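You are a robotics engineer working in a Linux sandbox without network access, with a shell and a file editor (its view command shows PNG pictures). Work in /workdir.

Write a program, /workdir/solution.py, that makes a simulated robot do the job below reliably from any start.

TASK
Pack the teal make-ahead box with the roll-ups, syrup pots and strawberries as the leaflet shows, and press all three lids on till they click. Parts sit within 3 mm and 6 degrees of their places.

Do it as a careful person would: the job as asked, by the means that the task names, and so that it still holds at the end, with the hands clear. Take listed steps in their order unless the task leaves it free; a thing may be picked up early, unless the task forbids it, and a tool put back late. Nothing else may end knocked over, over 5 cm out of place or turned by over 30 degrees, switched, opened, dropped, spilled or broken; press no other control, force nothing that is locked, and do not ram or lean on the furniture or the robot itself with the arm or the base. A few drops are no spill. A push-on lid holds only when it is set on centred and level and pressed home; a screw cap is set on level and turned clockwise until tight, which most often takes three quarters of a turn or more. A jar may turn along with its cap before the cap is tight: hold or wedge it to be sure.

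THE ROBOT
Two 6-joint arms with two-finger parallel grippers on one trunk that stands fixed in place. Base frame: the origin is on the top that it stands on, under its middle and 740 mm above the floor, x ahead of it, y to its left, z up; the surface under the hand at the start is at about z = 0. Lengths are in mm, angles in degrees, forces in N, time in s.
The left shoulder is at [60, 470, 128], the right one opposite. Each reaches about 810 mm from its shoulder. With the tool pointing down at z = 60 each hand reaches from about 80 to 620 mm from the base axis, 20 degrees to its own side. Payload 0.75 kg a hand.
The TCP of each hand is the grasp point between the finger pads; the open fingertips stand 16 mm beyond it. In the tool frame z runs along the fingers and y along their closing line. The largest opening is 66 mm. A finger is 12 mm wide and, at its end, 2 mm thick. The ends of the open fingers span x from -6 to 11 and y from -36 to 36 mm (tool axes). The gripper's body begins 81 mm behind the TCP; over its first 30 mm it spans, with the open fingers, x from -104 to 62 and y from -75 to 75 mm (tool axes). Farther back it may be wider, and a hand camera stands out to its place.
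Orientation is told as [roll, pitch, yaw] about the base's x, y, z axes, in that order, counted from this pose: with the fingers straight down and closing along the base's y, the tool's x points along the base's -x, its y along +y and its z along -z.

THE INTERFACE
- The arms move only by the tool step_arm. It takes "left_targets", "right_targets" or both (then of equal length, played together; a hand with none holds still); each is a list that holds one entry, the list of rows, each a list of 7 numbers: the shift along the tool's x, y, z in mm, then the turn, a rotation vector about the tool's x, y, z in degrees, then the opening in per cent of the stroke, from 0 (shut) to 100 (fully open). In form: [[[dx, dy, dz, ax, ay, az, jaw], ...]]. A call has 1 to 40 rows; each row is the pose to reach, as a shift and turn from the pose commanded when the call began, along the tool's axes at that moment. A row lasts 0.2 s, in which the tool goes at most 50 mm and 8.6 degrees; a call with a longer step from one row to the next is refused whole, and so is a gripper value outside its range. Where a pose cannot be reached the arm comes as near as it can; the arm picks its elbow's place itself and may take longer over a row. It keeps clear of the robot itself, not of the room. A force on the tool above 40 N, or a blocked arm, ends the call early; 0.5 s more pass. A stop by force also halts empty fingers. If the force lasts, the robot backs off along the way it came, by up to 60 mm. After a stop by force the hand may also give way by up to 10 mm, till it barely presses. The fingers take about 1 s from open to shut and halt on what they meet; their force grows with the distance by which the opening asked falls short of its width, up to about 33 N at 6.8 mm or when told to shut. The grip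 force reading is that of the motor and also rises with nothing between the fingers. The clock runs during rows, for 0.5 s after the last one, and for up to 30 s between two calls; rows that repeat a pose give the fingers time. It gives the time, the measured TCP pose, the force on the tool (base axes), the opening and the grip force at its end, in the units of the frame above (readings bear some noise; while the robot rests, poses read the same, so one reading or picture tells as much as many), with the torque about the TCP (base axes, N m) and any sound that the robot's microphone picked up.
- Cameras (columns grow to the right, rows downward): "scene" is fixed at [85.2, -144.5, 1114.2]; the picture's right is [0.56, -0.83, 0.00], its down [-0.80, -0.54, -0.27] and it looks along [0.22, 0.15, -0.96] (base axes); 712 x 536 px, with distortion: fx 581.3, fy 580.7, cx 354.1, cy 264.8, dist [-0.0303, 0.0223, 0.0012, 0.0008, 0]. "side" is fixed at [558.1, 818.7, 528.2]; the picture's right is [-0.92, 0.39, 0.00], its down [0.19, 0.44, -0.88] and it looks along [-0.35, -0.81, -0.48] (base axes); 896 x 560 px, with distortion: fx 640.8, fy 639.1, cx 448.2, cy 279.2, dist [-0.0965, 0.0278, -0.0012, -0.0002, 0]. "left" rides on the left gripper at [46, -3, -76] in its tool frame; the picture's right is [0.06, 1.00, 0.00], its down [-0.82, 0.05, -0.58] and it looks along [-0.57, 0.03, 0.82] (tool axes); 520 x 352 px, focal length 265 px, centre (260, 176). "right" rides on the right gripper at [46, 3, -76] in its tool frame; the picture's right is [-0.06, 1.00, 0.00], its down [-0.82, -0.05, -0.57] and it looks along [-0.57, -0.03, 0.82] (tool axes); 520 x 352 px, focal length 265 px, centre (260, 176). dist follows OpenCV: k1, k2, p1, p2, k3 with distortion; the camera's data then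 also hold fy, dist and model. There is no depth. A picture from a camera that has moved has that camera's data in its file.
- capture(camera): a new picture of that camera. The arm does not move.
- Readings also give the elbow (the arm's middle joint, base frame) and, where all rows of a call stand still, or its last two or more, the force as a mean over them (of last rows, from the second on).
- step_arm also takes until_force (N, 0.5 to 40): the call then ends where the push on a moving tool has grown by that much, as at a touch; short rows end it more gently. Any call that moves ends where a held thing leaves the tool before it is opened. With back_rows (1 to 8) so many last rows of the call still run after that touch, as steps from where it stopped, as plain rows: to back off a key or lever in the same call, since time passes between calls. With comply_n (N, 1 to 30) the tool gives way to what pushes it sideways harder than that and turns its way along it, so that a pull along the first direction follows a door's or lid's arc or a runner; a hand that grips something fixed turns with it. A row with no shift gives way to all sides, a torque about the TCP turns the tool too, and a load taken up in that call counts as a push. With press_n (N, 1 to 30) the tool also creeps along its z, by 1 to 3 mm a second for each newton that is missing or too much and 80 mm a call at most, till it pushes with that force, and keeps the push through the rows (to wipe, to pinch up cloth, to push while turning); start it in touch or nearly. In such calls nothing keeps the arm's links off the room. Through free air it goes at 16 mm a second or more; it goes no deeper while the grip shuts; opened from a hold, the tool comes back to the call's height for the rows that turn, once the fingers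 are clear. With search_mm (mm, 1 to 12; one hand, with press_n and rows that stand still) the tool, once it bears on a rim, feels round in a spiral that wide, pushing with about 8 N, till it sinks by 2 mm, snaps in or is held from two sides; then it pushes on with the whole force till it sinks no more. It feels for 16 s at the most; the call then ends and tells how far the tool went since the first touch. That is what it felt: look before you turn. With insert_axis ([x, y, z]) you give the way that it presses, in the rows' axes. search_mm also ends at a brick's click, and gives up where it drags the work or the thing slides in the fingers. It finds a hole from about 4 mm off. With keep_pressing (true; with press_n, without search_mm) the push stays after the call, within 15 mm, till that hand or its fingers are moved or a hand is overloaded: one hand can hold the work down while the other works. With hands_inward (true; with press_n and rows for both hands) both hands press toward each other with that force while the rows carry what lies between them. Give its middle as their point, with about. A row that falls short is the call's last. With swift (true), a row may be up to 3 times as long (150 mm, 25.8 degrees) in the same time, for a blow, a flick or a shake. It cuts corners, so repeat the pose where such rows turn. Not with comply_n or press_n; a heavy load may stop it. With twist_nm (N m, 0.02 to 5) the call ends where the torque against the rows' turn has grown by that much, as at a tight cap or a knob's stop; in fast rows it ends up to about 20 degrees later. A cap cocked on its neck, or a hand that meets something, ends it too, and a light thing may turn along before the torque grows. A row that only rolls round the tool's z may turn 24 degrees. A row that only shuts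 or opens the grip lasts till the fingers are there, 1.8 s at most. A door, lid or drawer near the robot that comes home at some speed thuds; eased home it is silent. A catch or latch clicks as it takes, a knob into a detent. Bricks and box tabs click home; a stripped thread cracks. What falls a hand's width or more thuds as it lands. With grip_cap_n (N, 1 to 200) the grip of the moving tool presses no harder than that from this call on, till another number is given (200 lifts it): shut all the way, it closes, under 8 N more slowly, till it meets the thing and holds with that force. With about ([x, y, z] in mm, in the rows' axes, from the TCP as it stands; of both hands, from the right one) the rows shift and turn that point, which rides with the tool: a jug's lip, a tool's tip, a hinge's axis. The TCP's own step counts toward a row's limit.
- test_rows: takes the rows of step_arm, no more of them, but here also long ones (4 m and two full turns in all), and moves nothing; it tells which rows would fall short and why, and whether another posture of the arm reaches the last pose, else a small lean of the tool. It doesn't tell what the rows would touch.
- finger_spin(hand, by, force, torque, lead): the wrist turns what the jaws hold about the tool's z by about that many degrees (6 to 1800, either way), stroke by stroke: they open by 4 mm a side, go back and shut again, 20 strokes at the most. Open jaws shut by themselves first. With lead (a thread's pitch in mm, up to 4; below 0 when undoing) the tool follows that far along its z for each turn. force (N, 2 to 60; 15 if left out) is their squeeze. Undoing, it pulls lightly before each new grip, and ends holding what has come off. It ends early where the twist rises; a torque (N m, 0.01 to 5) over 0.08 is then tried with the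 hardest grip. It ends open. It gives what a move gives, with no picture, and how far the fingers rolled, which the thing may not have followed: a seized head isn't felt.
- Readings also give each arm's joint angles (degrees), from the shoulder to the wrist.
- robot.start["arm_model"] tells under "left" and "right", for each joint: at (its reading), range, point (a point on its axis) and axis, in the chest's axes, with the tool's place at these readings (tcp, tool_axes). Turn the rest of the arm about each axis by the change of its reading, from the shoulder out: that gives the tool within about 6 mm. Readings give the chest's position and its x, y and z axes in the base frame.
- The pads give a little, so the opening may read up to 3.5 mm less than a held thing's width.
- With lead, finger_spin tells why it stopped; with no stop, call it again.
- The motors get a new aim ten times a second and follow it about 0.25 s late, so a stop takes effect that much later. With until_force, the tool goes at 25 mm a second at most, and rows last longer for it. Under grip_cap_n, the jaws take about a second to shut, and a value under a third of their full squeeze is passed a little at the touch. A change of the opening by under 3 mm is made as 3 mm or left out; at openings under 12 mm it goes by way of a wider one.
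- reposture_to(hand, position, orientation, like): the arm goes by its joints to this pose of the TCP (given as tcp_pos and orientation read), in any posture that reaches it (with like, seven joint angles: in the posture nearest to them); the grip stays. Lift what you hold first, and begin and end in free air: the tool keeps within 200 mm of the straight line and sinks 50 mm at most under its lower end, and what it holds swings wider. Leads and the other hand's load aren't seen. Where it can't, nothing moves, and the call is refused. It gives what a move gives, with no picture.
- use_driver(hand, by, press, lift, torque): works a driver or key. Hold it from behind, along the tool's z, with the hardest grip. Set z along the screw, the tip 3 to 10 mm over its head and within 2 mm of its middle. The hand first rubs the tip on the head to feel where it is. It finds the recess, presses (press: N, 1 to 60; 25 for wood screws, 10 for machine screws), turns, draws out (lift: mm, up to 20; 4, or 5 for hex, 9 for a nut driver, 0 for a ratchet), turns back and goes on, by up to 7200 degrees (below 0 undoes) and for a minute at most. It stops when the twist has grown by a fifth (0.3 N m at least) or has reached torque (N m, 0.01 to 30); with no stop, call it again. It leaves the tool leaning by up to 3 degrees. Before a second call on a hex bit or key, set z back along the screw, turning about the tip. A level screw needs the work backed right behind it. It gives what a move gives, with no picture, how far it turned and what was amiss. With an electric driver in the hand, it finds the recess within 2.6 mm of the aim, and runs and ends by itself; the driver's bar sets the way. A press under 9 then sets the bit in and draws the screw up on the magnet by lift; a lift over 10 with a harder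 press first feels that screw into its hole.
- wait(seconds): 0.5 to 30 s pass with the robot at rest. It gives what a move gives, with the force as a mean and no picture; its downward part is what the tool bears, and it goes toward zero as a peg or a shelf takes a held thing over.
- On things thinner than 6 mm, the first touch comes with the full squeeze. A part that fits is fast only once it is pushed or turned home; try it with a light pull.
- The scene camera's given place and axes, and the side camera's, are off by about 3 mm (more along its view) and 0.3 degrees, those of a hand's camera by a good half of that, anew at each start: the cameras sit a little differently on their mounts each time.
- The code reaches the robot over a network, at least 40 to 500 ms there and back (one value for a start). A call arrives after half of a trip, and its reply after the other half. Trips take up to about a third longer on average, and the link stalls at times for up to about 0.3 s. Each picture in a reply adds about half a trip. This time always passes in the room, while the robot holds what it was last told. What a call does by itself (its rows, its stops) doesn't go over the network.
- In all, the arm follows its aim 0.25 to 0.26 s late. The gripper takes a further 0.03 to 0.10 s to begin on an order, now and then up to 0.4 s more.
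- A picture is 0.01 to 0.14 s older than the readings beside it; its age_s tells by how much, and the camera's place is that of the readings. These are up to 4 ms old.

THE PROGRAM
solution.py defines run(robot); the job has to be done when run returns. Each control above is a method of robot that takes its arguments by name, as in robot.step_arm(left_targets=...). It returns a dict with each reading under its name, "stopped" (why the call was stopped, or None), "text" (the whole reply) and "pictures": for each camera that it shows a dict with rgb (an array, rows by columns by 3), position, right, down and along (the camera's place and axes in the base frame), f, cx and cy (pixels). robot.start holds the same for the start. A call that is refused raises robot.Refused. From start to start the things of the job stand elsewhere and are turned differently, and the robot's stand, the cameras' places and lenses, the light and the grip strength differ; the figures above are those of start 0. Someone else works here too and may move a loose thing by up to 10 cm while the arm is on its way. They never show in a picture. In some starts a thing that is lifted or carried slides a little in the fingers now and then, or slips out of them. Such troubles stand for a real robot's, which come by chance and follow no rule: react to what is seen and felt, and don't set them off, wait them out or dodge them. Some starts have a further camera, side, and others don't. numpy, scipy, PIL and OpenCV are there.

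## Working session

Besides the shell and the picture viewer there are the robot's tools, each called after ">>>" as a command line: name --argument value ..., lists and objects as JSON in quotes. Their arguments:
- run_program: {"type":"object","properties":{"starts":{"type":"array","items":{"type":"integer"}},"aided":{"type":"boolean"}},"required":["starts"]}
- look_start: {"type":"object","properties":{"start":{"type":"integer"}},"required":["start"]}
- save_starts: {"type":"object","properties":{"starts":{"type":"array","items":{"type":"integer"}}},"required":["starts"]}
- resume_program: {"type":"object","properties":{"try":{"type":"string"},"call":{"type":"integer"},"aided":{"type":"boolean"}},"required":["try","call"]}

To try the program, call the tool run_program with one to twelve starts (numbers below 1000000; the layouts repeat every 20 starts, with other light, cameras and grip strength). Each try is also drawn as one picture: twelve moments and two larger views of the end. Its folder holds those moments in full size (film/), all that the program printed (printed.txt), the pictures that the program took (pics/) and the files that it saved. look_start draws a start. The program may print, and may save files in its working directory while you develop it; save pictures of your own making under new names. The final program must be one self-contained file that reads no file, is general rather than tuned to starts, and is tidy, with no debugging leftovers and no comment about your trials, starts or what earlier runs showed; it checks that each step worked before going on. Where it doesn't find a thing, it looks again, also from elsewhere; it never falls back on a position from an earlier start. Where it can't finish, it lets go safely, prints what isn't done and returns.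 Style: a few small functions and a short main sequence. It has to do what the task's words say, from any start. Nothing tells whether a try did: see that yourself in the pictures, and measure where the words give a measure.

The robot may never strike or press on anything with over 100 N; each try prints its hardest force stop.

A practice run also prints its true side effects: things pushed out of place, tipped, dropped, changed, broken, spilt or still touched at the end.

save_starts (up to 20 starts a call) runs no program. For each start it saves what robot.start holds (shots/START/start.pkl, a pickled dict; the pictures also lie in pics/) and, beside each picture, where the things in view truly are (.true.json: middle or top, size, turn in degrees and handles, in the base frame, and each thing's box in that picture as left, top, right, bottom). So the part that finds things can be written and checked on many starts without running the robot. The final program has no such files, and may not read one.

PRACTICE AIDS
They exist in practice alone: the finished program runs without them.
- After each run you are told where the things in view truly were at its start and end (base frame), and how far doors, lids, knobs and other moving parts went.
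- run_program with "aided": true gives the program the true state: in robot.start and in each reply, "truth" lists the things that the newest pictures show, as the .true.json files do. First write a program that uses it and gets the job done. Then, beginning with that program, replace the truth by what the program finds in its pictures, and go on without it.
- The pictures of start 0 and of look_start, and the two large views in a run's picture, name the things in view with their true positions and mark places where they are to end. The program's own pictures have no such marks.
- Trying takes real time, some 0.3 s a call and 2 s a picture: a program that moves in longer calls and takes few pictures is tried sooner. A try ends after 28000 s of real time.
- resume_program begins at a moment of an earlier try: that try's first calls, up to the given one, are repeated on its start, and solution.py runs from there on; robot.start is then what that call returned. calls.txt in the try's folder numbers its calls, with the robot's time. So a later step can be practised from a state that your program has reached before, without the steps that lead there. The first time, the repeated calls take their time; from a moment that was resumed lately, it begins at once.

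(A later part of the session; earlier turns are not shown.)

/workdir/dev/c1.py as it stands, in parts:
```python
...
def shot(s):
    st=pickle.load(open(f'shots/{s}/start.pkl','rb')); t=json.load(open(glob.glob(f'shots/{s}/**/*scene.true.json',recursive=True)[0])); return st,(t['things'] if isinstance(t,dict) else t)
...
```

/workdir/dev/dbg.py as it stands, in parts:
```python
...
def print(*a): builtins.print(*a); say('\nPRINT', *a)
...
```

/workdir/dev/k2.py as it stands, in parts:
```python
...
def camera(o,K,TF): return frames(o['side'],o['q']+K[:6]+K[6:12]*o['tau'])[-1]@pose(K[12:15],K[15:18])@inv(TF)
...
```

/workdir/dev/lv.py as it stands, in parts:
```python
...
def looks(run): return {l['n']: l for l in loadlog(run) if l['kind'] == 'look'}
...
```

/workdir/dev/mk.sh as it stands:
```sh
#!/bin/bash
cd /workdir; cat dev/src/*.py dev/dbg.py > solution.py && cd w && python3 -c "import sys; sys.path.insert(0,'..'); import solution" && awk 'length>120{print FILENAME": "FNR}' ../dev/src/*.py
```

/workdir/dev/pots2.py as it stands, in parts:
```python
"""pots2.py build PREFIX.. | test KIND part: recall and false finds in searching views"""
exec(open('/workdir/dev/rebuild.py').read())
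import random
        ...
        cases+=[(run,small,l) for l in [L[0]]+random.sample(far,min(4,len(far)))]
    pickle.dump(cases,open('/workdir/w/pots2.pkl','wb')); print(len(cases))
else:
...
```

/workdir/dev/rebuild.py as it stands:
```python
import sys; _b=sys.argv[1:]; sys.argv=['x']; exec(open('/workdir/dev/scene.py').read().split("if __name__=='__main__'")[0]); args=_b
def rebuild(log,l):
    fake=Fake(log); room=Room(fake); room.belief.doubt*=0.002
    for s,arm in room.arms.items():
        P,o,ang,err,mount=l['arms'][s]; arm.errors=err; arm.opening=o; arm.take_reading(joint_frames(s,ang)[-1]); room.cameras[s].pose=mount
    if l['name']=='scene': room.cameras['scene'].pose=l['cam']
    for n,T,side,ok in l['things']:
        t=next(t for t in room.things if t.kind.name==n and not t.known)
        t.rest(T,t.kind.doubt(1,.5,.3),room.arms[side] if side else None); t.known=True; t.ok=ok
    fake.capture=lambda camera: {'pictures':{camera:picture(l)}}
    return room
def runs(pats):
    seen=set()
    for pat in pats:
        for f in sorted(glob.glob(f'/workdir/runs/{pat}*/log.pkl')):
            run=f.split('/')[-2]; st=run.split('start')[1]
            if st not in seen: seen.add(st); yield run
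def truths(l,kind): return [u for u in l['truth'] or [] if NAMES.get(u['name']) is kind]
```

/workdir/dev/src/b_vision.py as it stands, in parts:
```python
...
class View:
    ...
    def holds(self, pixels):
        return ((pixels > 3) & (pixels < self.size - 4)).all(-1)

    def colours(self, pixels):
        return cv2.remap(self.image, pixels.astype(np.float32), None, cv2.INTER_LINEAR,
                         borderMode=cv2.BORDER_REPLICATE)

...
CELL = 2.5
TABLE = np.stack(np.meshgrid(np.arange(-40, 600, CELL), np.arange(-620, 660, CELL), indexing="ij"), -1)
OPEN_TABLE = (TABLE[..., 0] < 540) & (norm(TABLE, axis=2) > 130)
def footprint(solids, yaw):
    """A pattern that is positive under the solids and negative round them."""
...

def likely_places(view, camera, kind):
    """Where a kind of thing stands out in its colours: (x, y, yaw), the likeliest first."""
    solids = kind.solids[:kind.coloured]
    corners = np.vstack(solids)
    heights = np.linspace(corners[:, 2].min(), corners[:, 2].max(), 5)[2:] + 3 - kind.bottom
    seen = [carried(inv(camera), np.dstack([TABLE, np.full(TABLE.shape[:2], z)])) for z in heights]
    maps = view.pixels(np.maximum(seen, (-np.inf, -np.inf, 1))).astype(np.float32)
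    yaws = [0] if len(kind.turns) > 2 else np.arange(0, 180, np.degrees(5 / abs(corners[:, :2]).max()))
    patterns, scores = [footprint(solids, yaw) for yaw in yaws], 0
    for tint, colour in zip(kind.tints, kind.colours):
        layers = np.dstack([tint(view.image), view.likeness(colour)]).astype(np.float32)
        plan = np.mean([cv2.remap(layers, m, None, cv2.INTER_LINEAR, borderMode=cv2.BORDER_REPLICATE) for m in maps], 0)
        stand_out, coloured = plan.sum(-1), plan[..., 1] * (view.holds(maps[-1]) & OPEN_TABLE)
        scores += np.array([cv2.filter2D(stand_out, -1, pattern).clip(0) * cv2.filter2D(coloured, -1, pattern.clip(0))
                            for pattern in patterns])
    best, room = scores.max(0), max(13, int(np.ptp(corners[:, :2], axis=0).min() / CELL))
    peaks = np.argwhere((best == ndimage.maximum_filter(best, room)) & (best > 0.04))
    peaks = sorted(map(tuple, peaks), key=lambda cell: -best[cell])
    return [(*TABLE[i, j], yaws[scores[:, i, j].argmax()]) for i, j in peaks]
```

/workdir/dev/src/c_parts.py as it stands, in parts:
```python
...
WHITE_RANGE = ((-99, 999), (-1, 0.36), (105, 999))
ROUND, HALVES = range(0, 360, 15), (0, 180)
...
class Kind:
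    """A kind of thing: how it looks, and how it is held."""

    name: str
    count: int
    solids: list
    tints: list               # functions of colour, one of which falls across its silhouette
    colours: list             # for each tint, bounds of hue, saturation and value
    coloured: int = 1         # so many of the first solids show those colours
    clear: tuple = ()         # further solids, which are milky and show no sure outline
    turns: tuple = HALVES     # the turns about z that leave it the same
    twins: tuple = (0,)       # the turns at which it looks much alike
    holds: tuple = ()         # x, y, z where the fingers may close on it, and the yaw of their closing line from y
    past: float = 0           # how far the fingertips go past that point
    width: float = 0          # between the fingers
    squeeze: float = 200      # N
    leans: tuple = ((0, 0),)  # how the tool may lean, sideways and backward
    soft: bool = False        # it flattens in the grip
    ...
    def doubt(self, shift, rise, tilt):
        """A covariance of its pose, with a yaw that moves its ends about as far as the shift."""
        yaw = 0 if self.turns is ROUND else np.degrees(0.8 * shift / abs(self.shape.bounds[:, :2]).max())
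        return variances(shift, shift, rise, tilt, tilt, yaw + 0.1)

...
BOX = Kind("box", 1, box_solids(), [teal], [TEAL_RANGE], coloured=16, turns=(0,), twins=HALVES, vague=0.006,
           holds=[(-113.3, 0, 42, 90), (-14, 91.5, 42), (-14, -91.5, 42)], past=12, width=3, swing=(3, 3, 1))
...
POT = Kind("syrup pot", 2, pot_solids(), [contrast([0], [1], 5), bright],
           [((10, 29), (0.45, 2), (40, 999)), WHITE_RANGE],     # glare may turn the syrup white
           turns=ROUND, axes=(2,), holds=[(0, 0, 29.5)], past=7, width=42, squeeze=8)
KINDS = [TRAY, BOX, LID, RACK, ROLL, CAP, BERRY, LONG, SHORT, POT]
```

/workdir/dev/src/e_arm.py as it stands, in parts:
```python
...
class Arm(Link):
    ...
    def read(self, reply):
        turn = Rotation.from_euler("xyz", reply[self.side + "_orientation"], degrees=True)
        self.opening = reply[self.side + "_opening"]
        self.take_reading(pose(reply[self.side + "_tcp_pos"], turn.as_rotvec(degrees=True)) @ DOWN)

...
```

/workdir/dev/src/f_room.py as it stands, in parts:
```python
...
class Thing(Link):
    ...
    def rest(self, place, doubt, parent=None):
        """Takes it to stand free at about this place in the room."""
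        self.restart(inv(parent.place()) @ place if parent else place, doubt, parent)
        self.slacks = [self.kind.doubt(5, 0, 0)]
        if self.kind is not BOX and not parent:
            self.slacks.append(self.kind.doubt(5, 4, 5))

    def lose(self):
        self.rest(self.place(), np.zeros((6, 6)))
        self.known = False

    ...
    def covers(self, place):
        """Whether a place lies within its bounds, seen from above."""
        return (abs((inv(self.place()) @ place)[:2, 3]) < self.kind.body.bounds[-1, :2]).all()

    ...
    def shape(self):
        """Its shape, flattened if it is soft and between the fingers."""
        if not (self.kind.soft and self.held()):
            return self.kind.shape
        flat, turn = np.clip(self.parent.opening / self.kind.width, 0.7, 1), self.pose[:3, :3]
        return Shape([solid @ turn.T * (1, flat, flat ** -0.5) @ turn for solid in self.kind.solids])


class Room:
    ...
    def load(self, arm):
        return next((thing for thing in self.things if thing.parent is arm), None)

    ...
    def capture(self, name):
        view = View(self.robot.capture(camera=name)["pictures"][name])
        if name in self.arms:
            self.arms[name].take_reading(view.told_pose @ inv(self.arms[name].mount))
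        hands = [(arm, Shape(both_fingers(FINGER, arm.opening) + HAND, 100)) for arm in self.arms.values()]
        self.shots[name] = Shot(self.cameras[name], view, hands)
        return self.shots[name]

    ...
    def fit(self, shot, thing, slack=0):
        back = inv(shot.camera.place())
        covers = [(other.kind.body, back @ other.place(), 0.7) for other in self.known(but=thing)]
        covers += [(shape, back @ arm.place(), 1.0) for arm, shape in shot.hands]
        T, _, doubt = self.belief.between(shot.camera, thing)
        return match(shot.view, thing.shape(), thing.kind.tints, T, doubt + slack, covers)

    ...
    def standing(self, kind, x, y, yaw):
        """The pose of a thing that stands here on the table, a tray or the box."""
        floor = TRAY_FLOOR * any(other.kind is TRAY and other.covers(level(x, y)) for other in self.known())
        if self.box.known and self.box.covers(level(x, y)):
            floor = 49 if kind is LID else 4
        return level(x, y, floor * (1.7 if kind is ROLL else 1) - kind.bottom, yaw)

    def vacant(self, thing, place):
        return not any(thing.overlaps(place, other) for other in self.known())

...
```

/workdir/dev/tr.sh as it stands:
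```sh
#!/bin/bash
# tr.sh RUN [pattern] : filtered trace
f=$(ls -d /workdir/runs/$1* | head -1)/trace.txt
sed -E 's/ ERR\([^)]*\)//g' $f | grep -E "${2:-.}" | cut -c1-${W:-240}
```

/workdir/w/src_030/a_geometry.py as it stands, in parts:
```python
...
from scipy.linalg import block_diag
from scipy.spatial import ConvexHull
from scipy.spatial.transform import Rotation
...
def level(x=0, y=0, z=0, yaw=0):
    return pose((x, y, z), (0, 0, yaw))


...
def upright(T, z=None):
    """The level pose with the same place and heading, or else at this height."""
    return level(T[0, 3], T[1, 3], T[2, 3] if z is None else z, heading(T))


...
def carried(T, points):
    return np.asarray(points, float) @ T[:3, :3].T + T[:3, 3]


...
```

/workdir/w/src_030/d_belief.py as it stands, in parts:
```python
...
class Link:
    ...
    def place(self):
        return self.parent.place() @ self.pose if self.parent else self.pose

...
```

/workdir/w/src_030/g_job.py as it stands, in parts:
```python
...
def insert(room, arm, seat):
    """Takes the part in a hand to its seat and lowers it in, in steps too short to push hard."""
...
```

View /workdir/w/s.png

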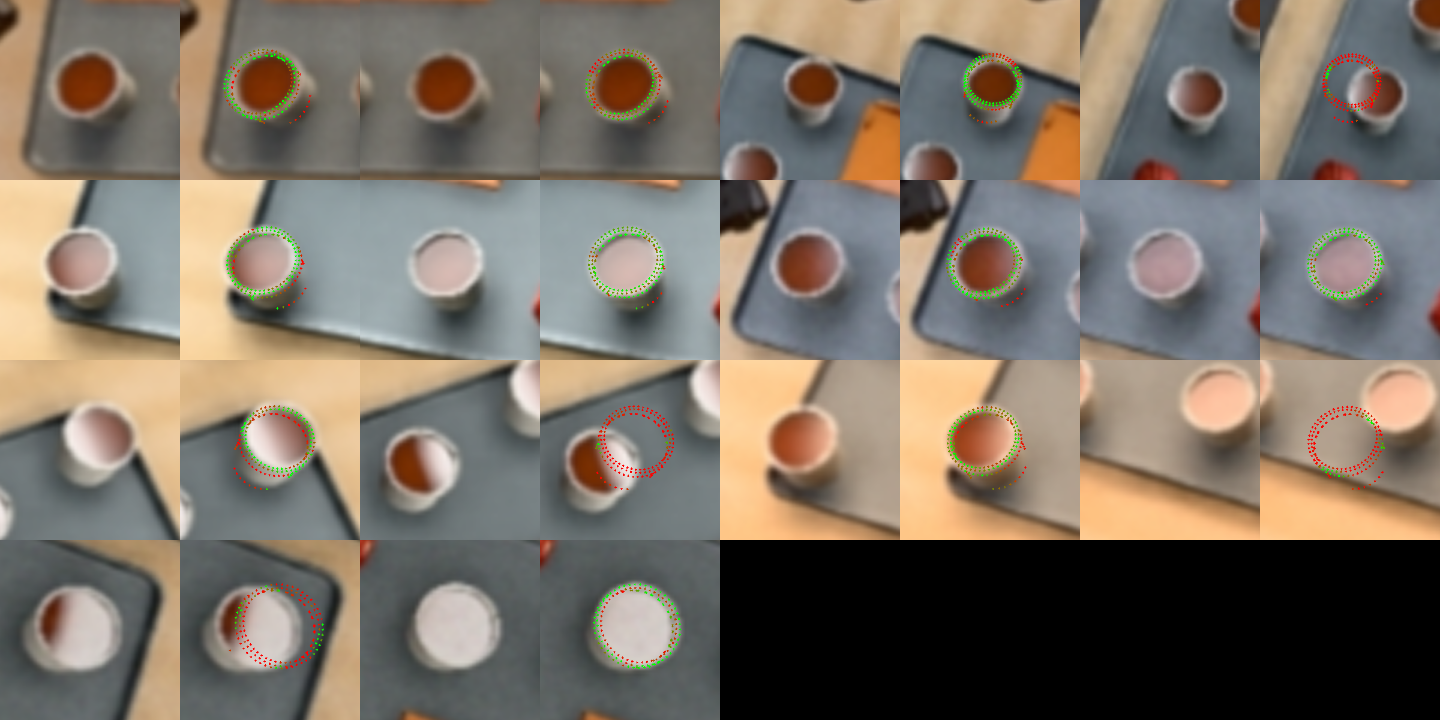

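```bash
cd /workdir; python3 - <<'E'
import sys; sys.path.insert(0,'/workdir/dev'); from ed import *
cut('b_','def likely_places(','    best, room =','''def roundness(plan, radius):
    """From 0 to 1: how much of a circle round each cell the edges of a picture follow."""
    slopes = cv2.Sobel(plan, -1, 1, 0) + 1j * cv2.Sobel(plan, -1, 0, 1)
    edges = (slopes ** 2).sum(-1)
    edges /= abs(edges) + (0.5 * plan.mean(-1) + 20) ** 2
    steps = np.arange(-12, 13) * CELL
    ways = steps + 1j * steps[:, None]
    ring = np.exp(-((abs(ways) - radius) / CELL) ** 2 - 2j * np.angle(ways))
    return fftconvolve(edges, ring / abs(ring).sum(), "same").real.clip(0)


def likely_places(view, camera, kind):
    """Where a kind of thing stands out in its colour or by its round rim: (x, y, yaw), the likeliest first."""
    solids = kind.solids[:kind.coloured]
    corners = np.vstack(solids)
    likeness = np.max([view.likeness(colour) for colour in kind.colours], axis=0)
    layers, plans = np.dstack([kind.tints[0](view.image), likeness]).astype(np.float32), []
    for z in [kind.top] if kind.rim else np.linspace(corners[:, 2].min(), corners[:, 2].max(), 5)[2:]:
        seen = carried(inv(camera), np.dstack([TABLE, np.full(TABLE.shape[:2], z + 3 - kind.bottom)]))
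        pixels = view.pixels(np.maximum(seen, (-np.inf, -np.inf, 1))).astype(np.float32)
        plans.append(cv2.remap(layers, pixels, None, cv2.INTER_LINEAR, borderMode=cv2.BORDER_REPLICATE))
    plan = np.mean(plans, axis=0)
    yaws = [0] if len(kind.turns) > 2 else np.arange(0, 180, np.degrees(5 / abs(corners[:, :2]).max()))
    patterns = [footprint(solids, yaw) for yaw in yaws]
    coloured = plan[..., 1] * (view.holds(pixels) & OPEN_TABLE)
    scores = np.array([cv2.filter2D(coloured, -1, pattern.clip(0)) for pattern in patterns])
    if kind.rim:
        scores = roundness(view.colours(pixels), kind.rim) * np.minimum(2.5 * scores, 1)
    else:
        scores *= [cv2.filter2D(plan.sum(-1), -1, pattern) for pattern in patterns]
''')
sub('a_',"from scipy.spatial import ConvexHull","from scipy.signal import fftconvolve\nfrom scipy.spatial import ConvexHull")
sub('c_',"    colours: list             # for each tint, bounds of hue, saturation and value\n","    colours: list             # bounds of hue, saturation and value\n")
sub('c_',"    clear: tuple = ()  ","    rim: float = 0            # the radius of a round rim by which it is told sooner than by colour\n    clear: tuple = ()  ")
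sub('c_',"""[((10, 29), (0.45, 2), (40, 999)), WHITE_RANGE],     # glare may turn the syrup white
           turns=ROUND,""","""[((8, 29), (0.25, 2), (40, 999)), WHITE_RANGE],     # glare may turn the syrup white
           rim=20, turns=ROUND,""")
E
dev/mk.sh; export OMP_NUM_THREADS=1 OPENBLAS_NUM_THREADS=1; for r in 027_start18 030_start43 029_start56 030_start58 030_start61 030_start66 030_start63; do python3 dev/why.py $r 'syrup pot' 1; done; time (python3 dev/pots2.py test 'syrup pot' 0 & python3 dev/pots2.py test 'syrup pot' 1; wait)
```

```text
look 1 true [260.0, 510.0, 21.0] rank 0/150 d 10 | cand 0.71/0.70 len 97 at [258. 520.   4.] | true 0.69/0.59 len 97 at [258. 512.   4.]
look 1 true [260.0, 435.0, 21.0] rank 1/150 d 8 | cand 0.55/0.53 len 94 at [257. 441.   4.] | true 0.66/0.59 len 94 at [259. 437.   4.]
look 1 true [239.0, 432.0, 21.0] rank 0/168 d 4 | cand 0.72/0.72 len 95 at [241. 431.   4.] | true 0.72/0.71 len 98 at [241. 431.   4.]
look 1 true [260.0, 335.0, 21.0] rank 4/168 d 2 | cand 0.61/0.67 len 97 at [263. 337.   4.] | true 0.59/0.64 len 97 at [261. 335.   4.]
look 1 true [281.0, 517.0, 21.0] rank 1/178 d 2 | cand 0.78/0.71 len 78 at [285. 517.   4.] | true 0.75/0.70 len 78 at [284. 517.   4.]
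look 1 true [260.0, 435.0, 21.0] rank 0/178 d 2 | cand 0.84/0.80 len 76 at [262. 438.   4.] | true 0.85/0.79 len 76 at [262. 437.   4.]
look 1 true [260.0, 510.0, 21.0] rank 0/199 d 8 | cand 0.71/0.74 len 96 at [268. 510.   4.] | true 0.68/0.67 len 96 at [265. 510.   4.]
look 1 true [260.0, 435.0, 21.0] rank 1/199 d 8 | cand 0.74/0.75 len 98 at [267. 435.   4.] | true 0.74/0.72 len 98 at [266. 434.   4.]
look 1 true [240.0, 425.0, 21.0] rank 1/151 d 2 | cand 0.69/0.60 len 98 at [237. 425.   4.] | true 0.72/0.60 len 97 at [237. 425.   4.]
look 1 true [260.0, 335.0, 21.0] rank 0/151 d 7 | cand 0.93/0.83 len 96 at [255. 339.   4.] | true 0.91/0.82 len 96 at [256. 338.   5.]
look 1 true [240.0, 406.0, 21.0] rank 1/138 d 1 | cand 0.98/0.79 len 113 at [239. 407.   4.] | true 0.98/0.79 len 115 at [239. 407.   4.]
look 1 true [264.0, 330.0, 21.0] rank 0/138 d 2 | cand 1.00/0.78 len 116 at [263. 330.   4.] | true 1.00/0.78 len 114 at [263. 330.   4.]
look 1 true [239.0, 432.0, 21.0] rank 0/208 d 6 | cand 0.63/0.58 len 93 at [240. 438.   4.] | true 0.60/0.55 len 95 at [239. 437.   5.]
look 1 true [260.0, 335.0, 21.0] rank 2/208 d 8 | cand 0.59/0.58 len 95 at [260. 342.   4.] | true 0.57/0.58 len 96 at [260. 341.   5.]
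FALSE 027_start16 6 [281. 338.   4.]
miss 027_start18 1 [260.0, 435.0, 21.0] [178. 284.]
FALSE 027_start27 9 [220. -79.   4.]
FALSE 027_start27 9 [329. 418.   4.]
FALSE 027_start27 9 [412. 417.   4.]
FALSE 027_start32 1 [485. 535.   0.]
FALSE 027_start29 6 [307. 462.   4.]
FALSE 027_start32 10 [453. 206.   4.]
FALSE 027_start32 41 [344. 227.   4.]
FALSE 027_start42 2 [455. 259.   4.]
FALSE 027_start47 9 [338. 345.   4.]
FALSE 027_start47 9 [222. -71.   4.]
FALSE 027_start47 6 [393. 349.   4.]
FALSE 028_start38 6 [302. 464.   4.]
FALSE 028_start38 6 [400. 356.   4.]
FALSE 028_start43 1 [ 478. -522.    0.]
FALSE 028_start41 226 [ 342. -347.    4.]
FALSE 028_start43 13 [345. 238.   4.]
FALSE 028_start43 13 [335. 298.   4.]
FALSE 028_start44 6 [297. 362.   4.]
FALSE 028_start46 6 [402. 254.   4.]
FALSE 028_start46 6 [345. 258.   4.]
FALSE 028_start45 9 [333. 311.   4.]
FALSE 028_start45 9 [ 259. -182.    4.]
FALSE 028_start50 6 [386. 300.   4.]
FALSE 028_start53 9 [331. 314.   4.]
FALSE 028_start53 6 [215. 263.   4.]
FALSE 029_start43 1 [480. 155.   4.]
FALSE 029_start50 13 [344. 290.   4.]
FALSE 029_start50 13 [455. 284.   4.]
FALSE 029_start53 15 [341. 213.   4.]
FALSE 029_start53 16 [ 294. -210.    4.]
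FALSE 029_start56 12 [430. 428.   4.]
FALSE 029_start56 12 [455. 399.   4.]
FALSE 030_start43 1 [ 477. -520.    0.]
FALSE 030_start58 26 [350. 343.   4.]
FALSE 030_start58 26 [346. 311.   4.]
FALSE 030_start59 12 [452. 252.   4.]
FALSE 030_start59 12 [453. 318.   4.]
FALSE 030_start60 15 [429. 295.   4.]
FALSE 030_start60 15 [462. 293.   4.]
scene (there, found, false) [38, 37, 2] hand [27, 27, 18]
scene (there, found, false) [38, 38, 2] hand [28, 28, 18]
real	3m27.794s
user	6m39.881s
sys	0m5.200s
```

```bash
cd /workdir; cat > dev/pots3.py <<'E'
exec(open('/workdir/dev/rebuild.py').read())
import inspect
src=open('/workdir/dev/src/b_vision.py').read(); src=src[src.index('def likely_places'):].replace("yaws[scores[:, i, j].argmax()])","yaws[scores[:, i, j].argmax()], best[i,j])").replace('likely_places','lp'); exec(src)
cases=pickle.load(open('/workdir/w/pots2.pkl','rb')); kind=POT; out=[]
for run,small,l in cases[int(args[0])::2]:
    room=rebuild(small,l); shot=room.capture(l['name']); mine=[t for t in room.things if t.kind is kind]; scene=l['name']=='scene'
    for t in mine: t.lose()
    tr=truths(l,kind); k=0
    for x,y,yaw,b in lp(shot.view,shot.camera.place(),kind):
        P=room.standing(kind,x,y,0)
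        if not room.vacant(t,P): continue
        k+=1
        if k>8: break
        t.rest(P,kind.doubt(5,.4,.2)); f=room.fit(shot,t)
        if f is None: continue
        Q=shot.camera.place()@f.pose; d=min([norm(Q[:2,3]-u['centre'][:2]) for u in tr],default=99)
        out.append((run,l['n'],scene,d,b,f.share,f.score,f.length,k,Q[:2,3].round(),room.box.covers(Q)))
pickle.dump(out,open(f'/workdir/w/p3_{args[0]}.pkl','wb'))
E
export OMP_NUM_THREADS=1 OPENBLAS_NUM_THREADS=1; (python3 dev/pots3.py 0 & python3 dev/pots3.py 1; wait); cat > dev/pots4.py <<'E'
import pickle,numpy as np
np.set_printoptions(precision=2,suppress=True,linewidth=200)
o=sum((pickle.load(open(f'/workdir/w/p3_{k}.pkl','rb')) for k in (0,1)),[])
for scene in (True,False):
    T=np.array([r[4:8] for r in o if r[2]==scene and r[3]<15 and not r[10]]); F=[r for r in o if r[2]==scene and r[3]>28 and max(r[5],r[6])>.55]
    print('scene' if scene else 'hand',len(T),'true pct 0,2,5,10,50\n',np.percentile(T,[0,2,5,10,50],axis=0).T)
    for r in sorted(F,key=lambda r:-r[4])[:14]: print('   ',r[0],r[1],'round %.2f share %.2f score %.2f len %.0f'%r[4:8],r[8],r[9])
    print(len(F))
E
python3 dev/pots4.py
```

```text
scene 76 true pct 0,2,5,10,50
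 [[ 0.57  0.59  0.61  0.68  0.81]
 [ 0.55  0.59  0.61  0.64  0.81]
 [ 0.53  0.58  0.61  0.64  0.78]
 [76.31 76.46 77.54 89.55 96.72]]
    030_start43 1 round 0.38 share 0.70 score 0.58 len 37 5 [ 477. -520.]
    028_start43 1 round 0.37 share 0.69 score 0.57 len 37 6 [ 478. -522.]
2
hand 106 true pct 0,2,5,10,50
 [[  0.32   0.39   0.45   0.49   0.81]
 [  0.21   0.25   0.42   0.54   0.92]
 [  0.25   0.33   0.41   0.5    0.79]
 [ 35.01  64.35  72.28  78.01 179.89]]
    028_start43 13 round 0.59 share 0.58 score 0.51 len 51 1 [344. 241.]
    030_start58 26 round 0.51 share 0.57 score 0.48 len 56 1 [349. 346.]
    029_start50 13 round 0.51 share 0.57 score 0.53 len 52 1 [345. 292.]
    027_start47 9 round 0.46 share 0.59 score 0.52 len 62 2 [338. 346.]
    027_start27 9 round 0.43 share 0.78 score 0.53 len 35 4 [221. -79.]
    030_start59 12 round 0.42 share 0.60 score 0.54 len 69 2 [454. 255.]
    028_start38 6 round 0.40 share 0.64 score 0.47 len 84 1 [301. 463.]
    029_start50 13 round 0.38 share 0.57 score 0.49 len 57 5 [454. 285.]
    027_start47 6 round 0.38 share 0.58 score 0.46 len 87 5 [393. 349.]
    027_start47 9 round 0.38 share 0.63 score 0.48 len 69 6 [334. 313.]
    027_start47 9 round 0.38 share 0.80 score 0.61 len 46 7 [221. -71.]
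    030_start58 26 round 0.37 share 0.59 score 0.42 len 58 3 [345. 315.]
    028_start50 6 round 0.37 share 0.59 score 0.44 len 94 6 [386. 300.]
    027_start32 10 round 0.36 share 0.64 score 0.54 len 31 5 [454. 204.]
25
```

```bash
cd /workdir; python3 - <<'E'
import sys; sys.path.insert(0,'/workdir/dev'); from ed import *
sub('b_',"scores = roundness(view.colours(pixels), kind.rim) * np.minimum(2.5 * scores, 1)","scores = (roundness(view.colours(pixels), kind.rim) - 0.4) * np.clip(2.5 * scores, 0, 1)")
sub('b_','''"same").real.clip(0)''','''"same").real''')
sub('b_','''"""From 0 to 1: how much of a circle''','''"""Up to 1: how much of a circle''')
E
dev/mk.sh; export OMP_NUM_THREADS=1 OPENBLAS_NUM_THREADS=1; time (for k in 'syrup pot' 'pot lid' ; do echo $k; (python3 dev/pots2.py test "$k" 0 & python3 dev/pots2.py test "$k" 1; wait); done)
```

```text
syrup pot
miss 027_start18 1 [260.0, 435.0, 21.0] [178. 284.]
FALSE 027_start27 9 [220. -68.   4.]
FALSE 027_start27 9 [261. -79.   4.]
FALSE 027_start47 9 [222. -71.   4.]
FALSE 027_start47 9 [338. 345.   4.]
FALSE 028_start43 13 [345. 238.   4.]
FALSE 029_start50 13 [344. 290.   4.]
FALSE 029_start56 12 [258. -99.   4.]
FALSE 030_start58 26 [350. 343.   4.]
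scene (there, found, false) [38, 37, 0] hand [27, 27, 4]
scene (there, found, false) [38, 38, 0] hand [28, 28, 4]
pot lid
miss 028_start43 13 [255.0, -425.0, 9.0] [263. 127.]
miss 030_start61 129 [245.0, -345.0, 9.0] [263. 133.]
miss 030_start66 132 [272.0, -441.0, 9.0] [271. 120.]
scene (there, found, false) [38, 38, 0] hand [11, 9, 0]
miss 030_start66 134 [272.0, -441.0, 9.0] [257. 115.]
miss 030_start66 15 [272.0, -441.0, 9.0] [273. 116.]
scene (there, found, false) [38, 38, 0] hand [14, 11, 0]
real	1m10.329s
user	2m12.323s
sys	0m5.521s
```

```bash
cd /workdir; W=210 dev/tr.sh 030_start60 'fill straw|PRINT|CHECK straw|SOUGHT straw|let_go straw' | tail -42 | cut -c1-210; for r in 59 65; do W=210 dev/tr.sh 030_start$r 'fill straw|PRINT|CHECK straw|let_go straw|shift straw'; done
```

```text
LOOK 1 #5 scene 22.7s: SOUGHT tray (374.6 295.3 0.0 | 90.1 tilt 0.0); SOUGHT tray (370.8 -317.6 0.0 | 89.8 tilt 0.0); SOUGHT box (347.4 -11.5 0.0 | -83.4 tilt 0.0); SOUGHT box lid (433.7 80.9 0.0 | 96.8 tilt 0.
PRINT Setback: the roll-up is not where it was
PRINT Setback: stopped in row 1 (left hand): the held thing left the tool; the commanded pose is now the measured one
-- fill strawberry
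CHECK strawberry False offset [217.71   1.5   89.21] tries 0 rel [ 19.9 216.8   1.5   0.    0.  -89.2]
-- let_go strawberry box left
CHECK strawberry True offset [1.35 0.25 1.76] tries 1 rel [-1.  -1.   0.2  0.1 -0.   1.8] TRUE in box (38.0 47.0 4.3 | 91.0 tilt 0.0) 0
-- fill strawberry
CHECK strawberry False offset [313.55   1.15  89.85] tries 0 rel [114.3 292.    1.1   0.1   0.1 -89.8]
PRINT Setback: stopped in row 10 (left hand): the held thing left the tool; the commanded pose is now the measured one
LOOK 208 #538 right 3.9s: box; rack; roll-up; roll-up; roll-up; roll-up; pot lid; pot lid; strawberry; long divider; short divider; strawberry d[-1.3 -0.1 -0.   0.   0.   6.7]; SOUGHT strawberry (141.9 -23.3 4.
LOOK 209 #540 right 4.5s: box; rack; roll-up; roll-up; roll-up; pot lid; pot lid; strawberry; long divider; short divider; strawberry; SOUGHT strawberry (141.4 -23.6 4.0 | -22.1 tilt 0.0)
CHECK strawberry False offset [11.17  0.05 21.02] tries 1 rel [ -8.    7.8   0.1  -0.   -0.  -21. ] TRUE in box (28.0 -54.0 4.3 | 82.0 tilt 0.0) 44
PRINT Setback: stopped in row 4 (right hand): the force on the tool changed by as much as was asked; the commanded pose now lies on the row's line, as far along as the tool got
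CHECK strawberry False offset [11.11  0.09 20.74] tries 2 rel [ -7.9   7.8   0.1  -0.   -0.  -20.7] TRUE in box (28.0 -54.0 4.3 | 82.0 tilt 0.0) 43
PRINT Setback: stopped in row 5 (right hand): the force on the tool changed by as much as was asked; the commanded pose now lies on the row's line, as far along as the tool got
CHECK strawberry False offset [10.97  0.42 20.82] tries 3 rel [ -7.9   7.6   0.4  -0.   -0.  -20.8] TRUE in box (28.0 -54.0 4.3 | 82.0 tilt 0.0) 43
PRINT Setback: the fingers do not get round the strawberry
CHECK strawberry False offset [10.82  0.5  20.74] tries 4 rel [ -7.8   7.5   0.5  -0.   -0.1 -20.7] TRUE in box (27.9 -54.1 4.3 | 82.0 tilt 0.0) 41
PRINT Setback: stopped in row 5 (right hand): the force on the tool changed by as much as was asked; the commanded pose now lies on the row's line, as far along as the tool got
CHECK strawberry False offset [10.68  0.58 20.57] tries 4 rel [ -7.7   7.4   0.6  -0.   -0.1 -20.6] TRUE in box (27.9 -54.1 4.3 | 82.0 tilt 0.0) 41
PRINT Setback: the fingers do not get round the strawberry
CHECK strawberry False offset [10.49  0.65 20.47] tries 4 rel [ -7.6   7.3   0.6  -0.   -0.1 -20.5] TRUE in box (28.8 -53.7 4.3 | 83.0 tilt 0.0) 40
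PRINT Setback: stopped in row 6 (left hand): the force on the tool changed by as much as was asked; the commanded pose now lies on the row's line, as far along as the tool got
CHECK strawberry False offset [10.4   0.64 20.35] tries 4 rel [ -7.5   7.2   0.6  -0.   -0.1 -20.3] TRUE in box (28.8 -53.7 4.3 | 83.0 tilt 0.0) 40
PRINT Setback: stopped in row 5 (right hand): the force on the tool changed by as much as was asked; the commanded pose now lies on the row's line, as far along as the tool got
CHECK strawberry False offset [10.3   0.65 20.22] tries 4 rel [ -7.4   7.1   0.6  -0.   -0.1 -20.2] TRUE in box (28.8 -53.7 4.3 | 83.0 tilt 0.0) 40
PRINT Setback: stopped in row 6 (right hand): the force on the tool changed by as much as was asked; the commanded pose now lies on the row's line, as far along as the tool got
CHECK strawberry False offset [10.22  0.65 20.01] tries 4 rel [ -7.4   7.1   0.6  -0.   -0.1 -20. ] TRUE in box (28.8 -53.7 4.3 | 83.0 tilt 0.0) 40
PRINT Setback: stopped in row 5 (right hand): the force on the tool changed by as much as was asked; the commanded pose now lies on the row's line, as far along as the tool got
PRINT Stopped: the strawberry could not be put in place
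PRINT Not done: strawberry, box lid
PRINT Setback: the syrup pot does not go in
-- fill strawberry
CHECK strawberry False offset [219.14   1.35  86.99] tries 0 rel [ 12.9 218.8   1.3   0.    0.  -87. ]
-- let_go strawberry box left
CHECK strawberry False offset [3.26 0.28 1.45] tries 1 rel [-0.2 -3.3  0.2  0.1  0.1  1.4] TRUE in box (39.2 47.7 4.3 | 90.0 tilt 0.0) 0
-- shift strawberry right
-- let_go strawberry box right
CHECK strawberry True offset [2.19 0.25 0.44] tries 2 rel [-0.8  2.   0.2  0.   0.2 -0.4] TRUE in box (33.2 46.6 4.3 | 89.0 tilt 0.0) 0
-- fill strawberry
CHECK strawberry False offset [312.14   1.17  89.07] tries 0 rel [105.9 293.6   1.1   0.1   0.1 -89.1]
-- let_go strawberry box left
CHECK strawberry True offset [ 1.05 -0.01  1.78] tries 1 rel [ 0.3 -1.  -0.1  0.3 -0.2  1.8] TRUE in box (36.8 -46.4 4.3 | 92.0 tilt 0.0) 0
PRINT Setback: the box lid is not where it was
PRINT The box is packed and its three lids have clicked.
PRINT Setback: the rack is not where it was
PRINT Setback: stopped in row 7 (left hand): the held thing left the tool; the commanded pose is now the measured one
-- fill strawberry
CHECK strawberry False offset [215.62   1.27  88.02] tries 0 rel [ 12.3 215.3   1.3   0.    0.  -88. ]
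-- let_go strawberry box left
CHECK strawberry False offset [5.54 0.33 6.64] tries 1 rel [-2.4  5.   0.2 -0.1 -0.3  6.6] TRUE in box (30.0 43.0 4.3 | 94.0 tilt 0.0) 29
-- shift strawberry right
-- let_go strawberry box right
CHECK strawberry True offset [0.86 0.01 0.67] tries 2 rel [-0.5 -0.7 -0.  -0.1 -0.1 -0.7] TRUE in box (36.0 45.0 4.3 | 88.0 tilt 0.0) 29
-- fill strawberry
CHECK strawberry False offset [308.02   0.68  88.44] tries 0 rel [105.2 289.5   0.7   0.1   0.1 -88.4]
-- let_go strawberry box left
CHECK strawberry True offset [0.62 0.16 0.68] tries 1 rel [ 0.6  0.1  0.1 -0.   0.2  0.6] TRUE in box (37.2 -46.7 4.3 | 90.0 tilt 0.0) 0
PRINT Setback: stopped in row 6 (right hand): the held thing left the tool; the commanded pose is now the measured one
PRINT The box is packed and its three lids have clicked.
```

```bash
cd /workdir; cat > dev/relbias.py <<'E'
"""believed minus true places relative to the box, late in each run"""
exec(open('/workdir/dev/rebuild.py').read())
np.set_printoptions(precision=2,suppress=True,linewidth=200)
E={}
for pat in args:
  for f in sorted(glob.glob(f'/workdir/runs/{pat}*/log.pkl')):
    run=f.split('/')[-2]; L=[l for l in looks(run).values() if l['truth'] and l['name']!='scene' and truths(l,BOX) and not any(t[0]=='box lid' and (t[2] or t[1][2,3]>30) for t in l['things'])]
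    if len(L)<100: continue
    l=max(L[-12:],key=lambda l:len(l['truth'])); b=truths(l,BOX)[0]; B=inv(level(*b['centre'],b['yaw'])); Bb=[t[1] for t in l['things'] if t[0]=='box']
    if not Bb: continue
    Bb=inv(upright(Bb[0]))
    for n,T,side,ok in l['things']:
        if n in('box','tray','box lid') or side: continue
        p=(Bb@T)[:2,3]
        if (abs(p)>(115,93)).any(): continue
        c=[carried(B,u['centre'])[:2] for u in truths(l,KIND[n])]
        if not c: continue
        q=min(c,key=lambda q:norm(q-p))
        if norm(q-p)<6: E.setdefault((n,int(np.sign(round(p[1]/20)))),[]).append((*p,*(p-q)))
for k,v in sorted(E.items()):
    v=np.array(v); print('%-14s %2d n%3d'%(*k,len(v)),'believed',v[:,:2].mean(0),'sd',v[:,:2].std(0),' believed-true',v[:,2:].mean(0),'sd',v[:,2:].std(0))
E
python3 dev/relbias.py 027 028 029 030; ls w | grep -i -E 'leaf|sheet|panel' ; grep -l -i leaflet dev/*.py dev/old/* 2>/dev/null
```

```text
long divider    0 n 35 believed [ 7.92 -0.  ] sd [0.4  0.33]  believed-true [0.15 0.16] sd [0.47 0.53]
pot lid        -1 n 32 believed [ 82.33 -46.8 ] sd [0.37 0.57]  believed-true [0.32 0.05] sd [0.64 0.67]
pot lid         1 n 32 believed [82.81 47.24] sd [0.78 0.72]  believed-true [0.24 0.28] sd [0.54 0.65]
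rack            0 n 35 believed [-54.4  -0.1] sd [0.9  0.83]  believed-true [-0.11  0.07] sd [0.48 0.58]
roll-up        -1 n 70 believed [-54.58 -45.73] sd [ 1.15 19.05]  believed-true [-0.37  0.07] sd [0.65 0.58]
roll-up         1 n 70 believed [-54.43  44.74] sd [ 1.18 19.4 ]  believed-true [-0.27  0.46] sd [0.64 0.96]
short divider   0 n 35 believed [60.51 -0.03] sd [0.93 0.45]  believed-true [0.36 0.09] sd [0.6 0.5]
strawberry     -1 n  2 believed [ 33.78 -50.59] sd [4.21 3.95]  believed-true [0.5  0.13] sd [0.28 0.98]
strawberry      1 n 32 believed [37.09 45.91] sd [0.85 0.38]  believed-true [ 0.26 -0.56] sd [0.58 0.54]
syrup pot      -1 n 32 believed [ 82.51 -47.09] sd [0.49 0.58]  believed-true [ 0.37 -0.31] sd [0.81 0.76]
syrup pot       1 n 32 believed [82.92 47.24] sd [0.64 0.61]  believed-true [0.42 0.34] sd [0.73 0.69]
dev/er.py
dev/ex_roll.py
```

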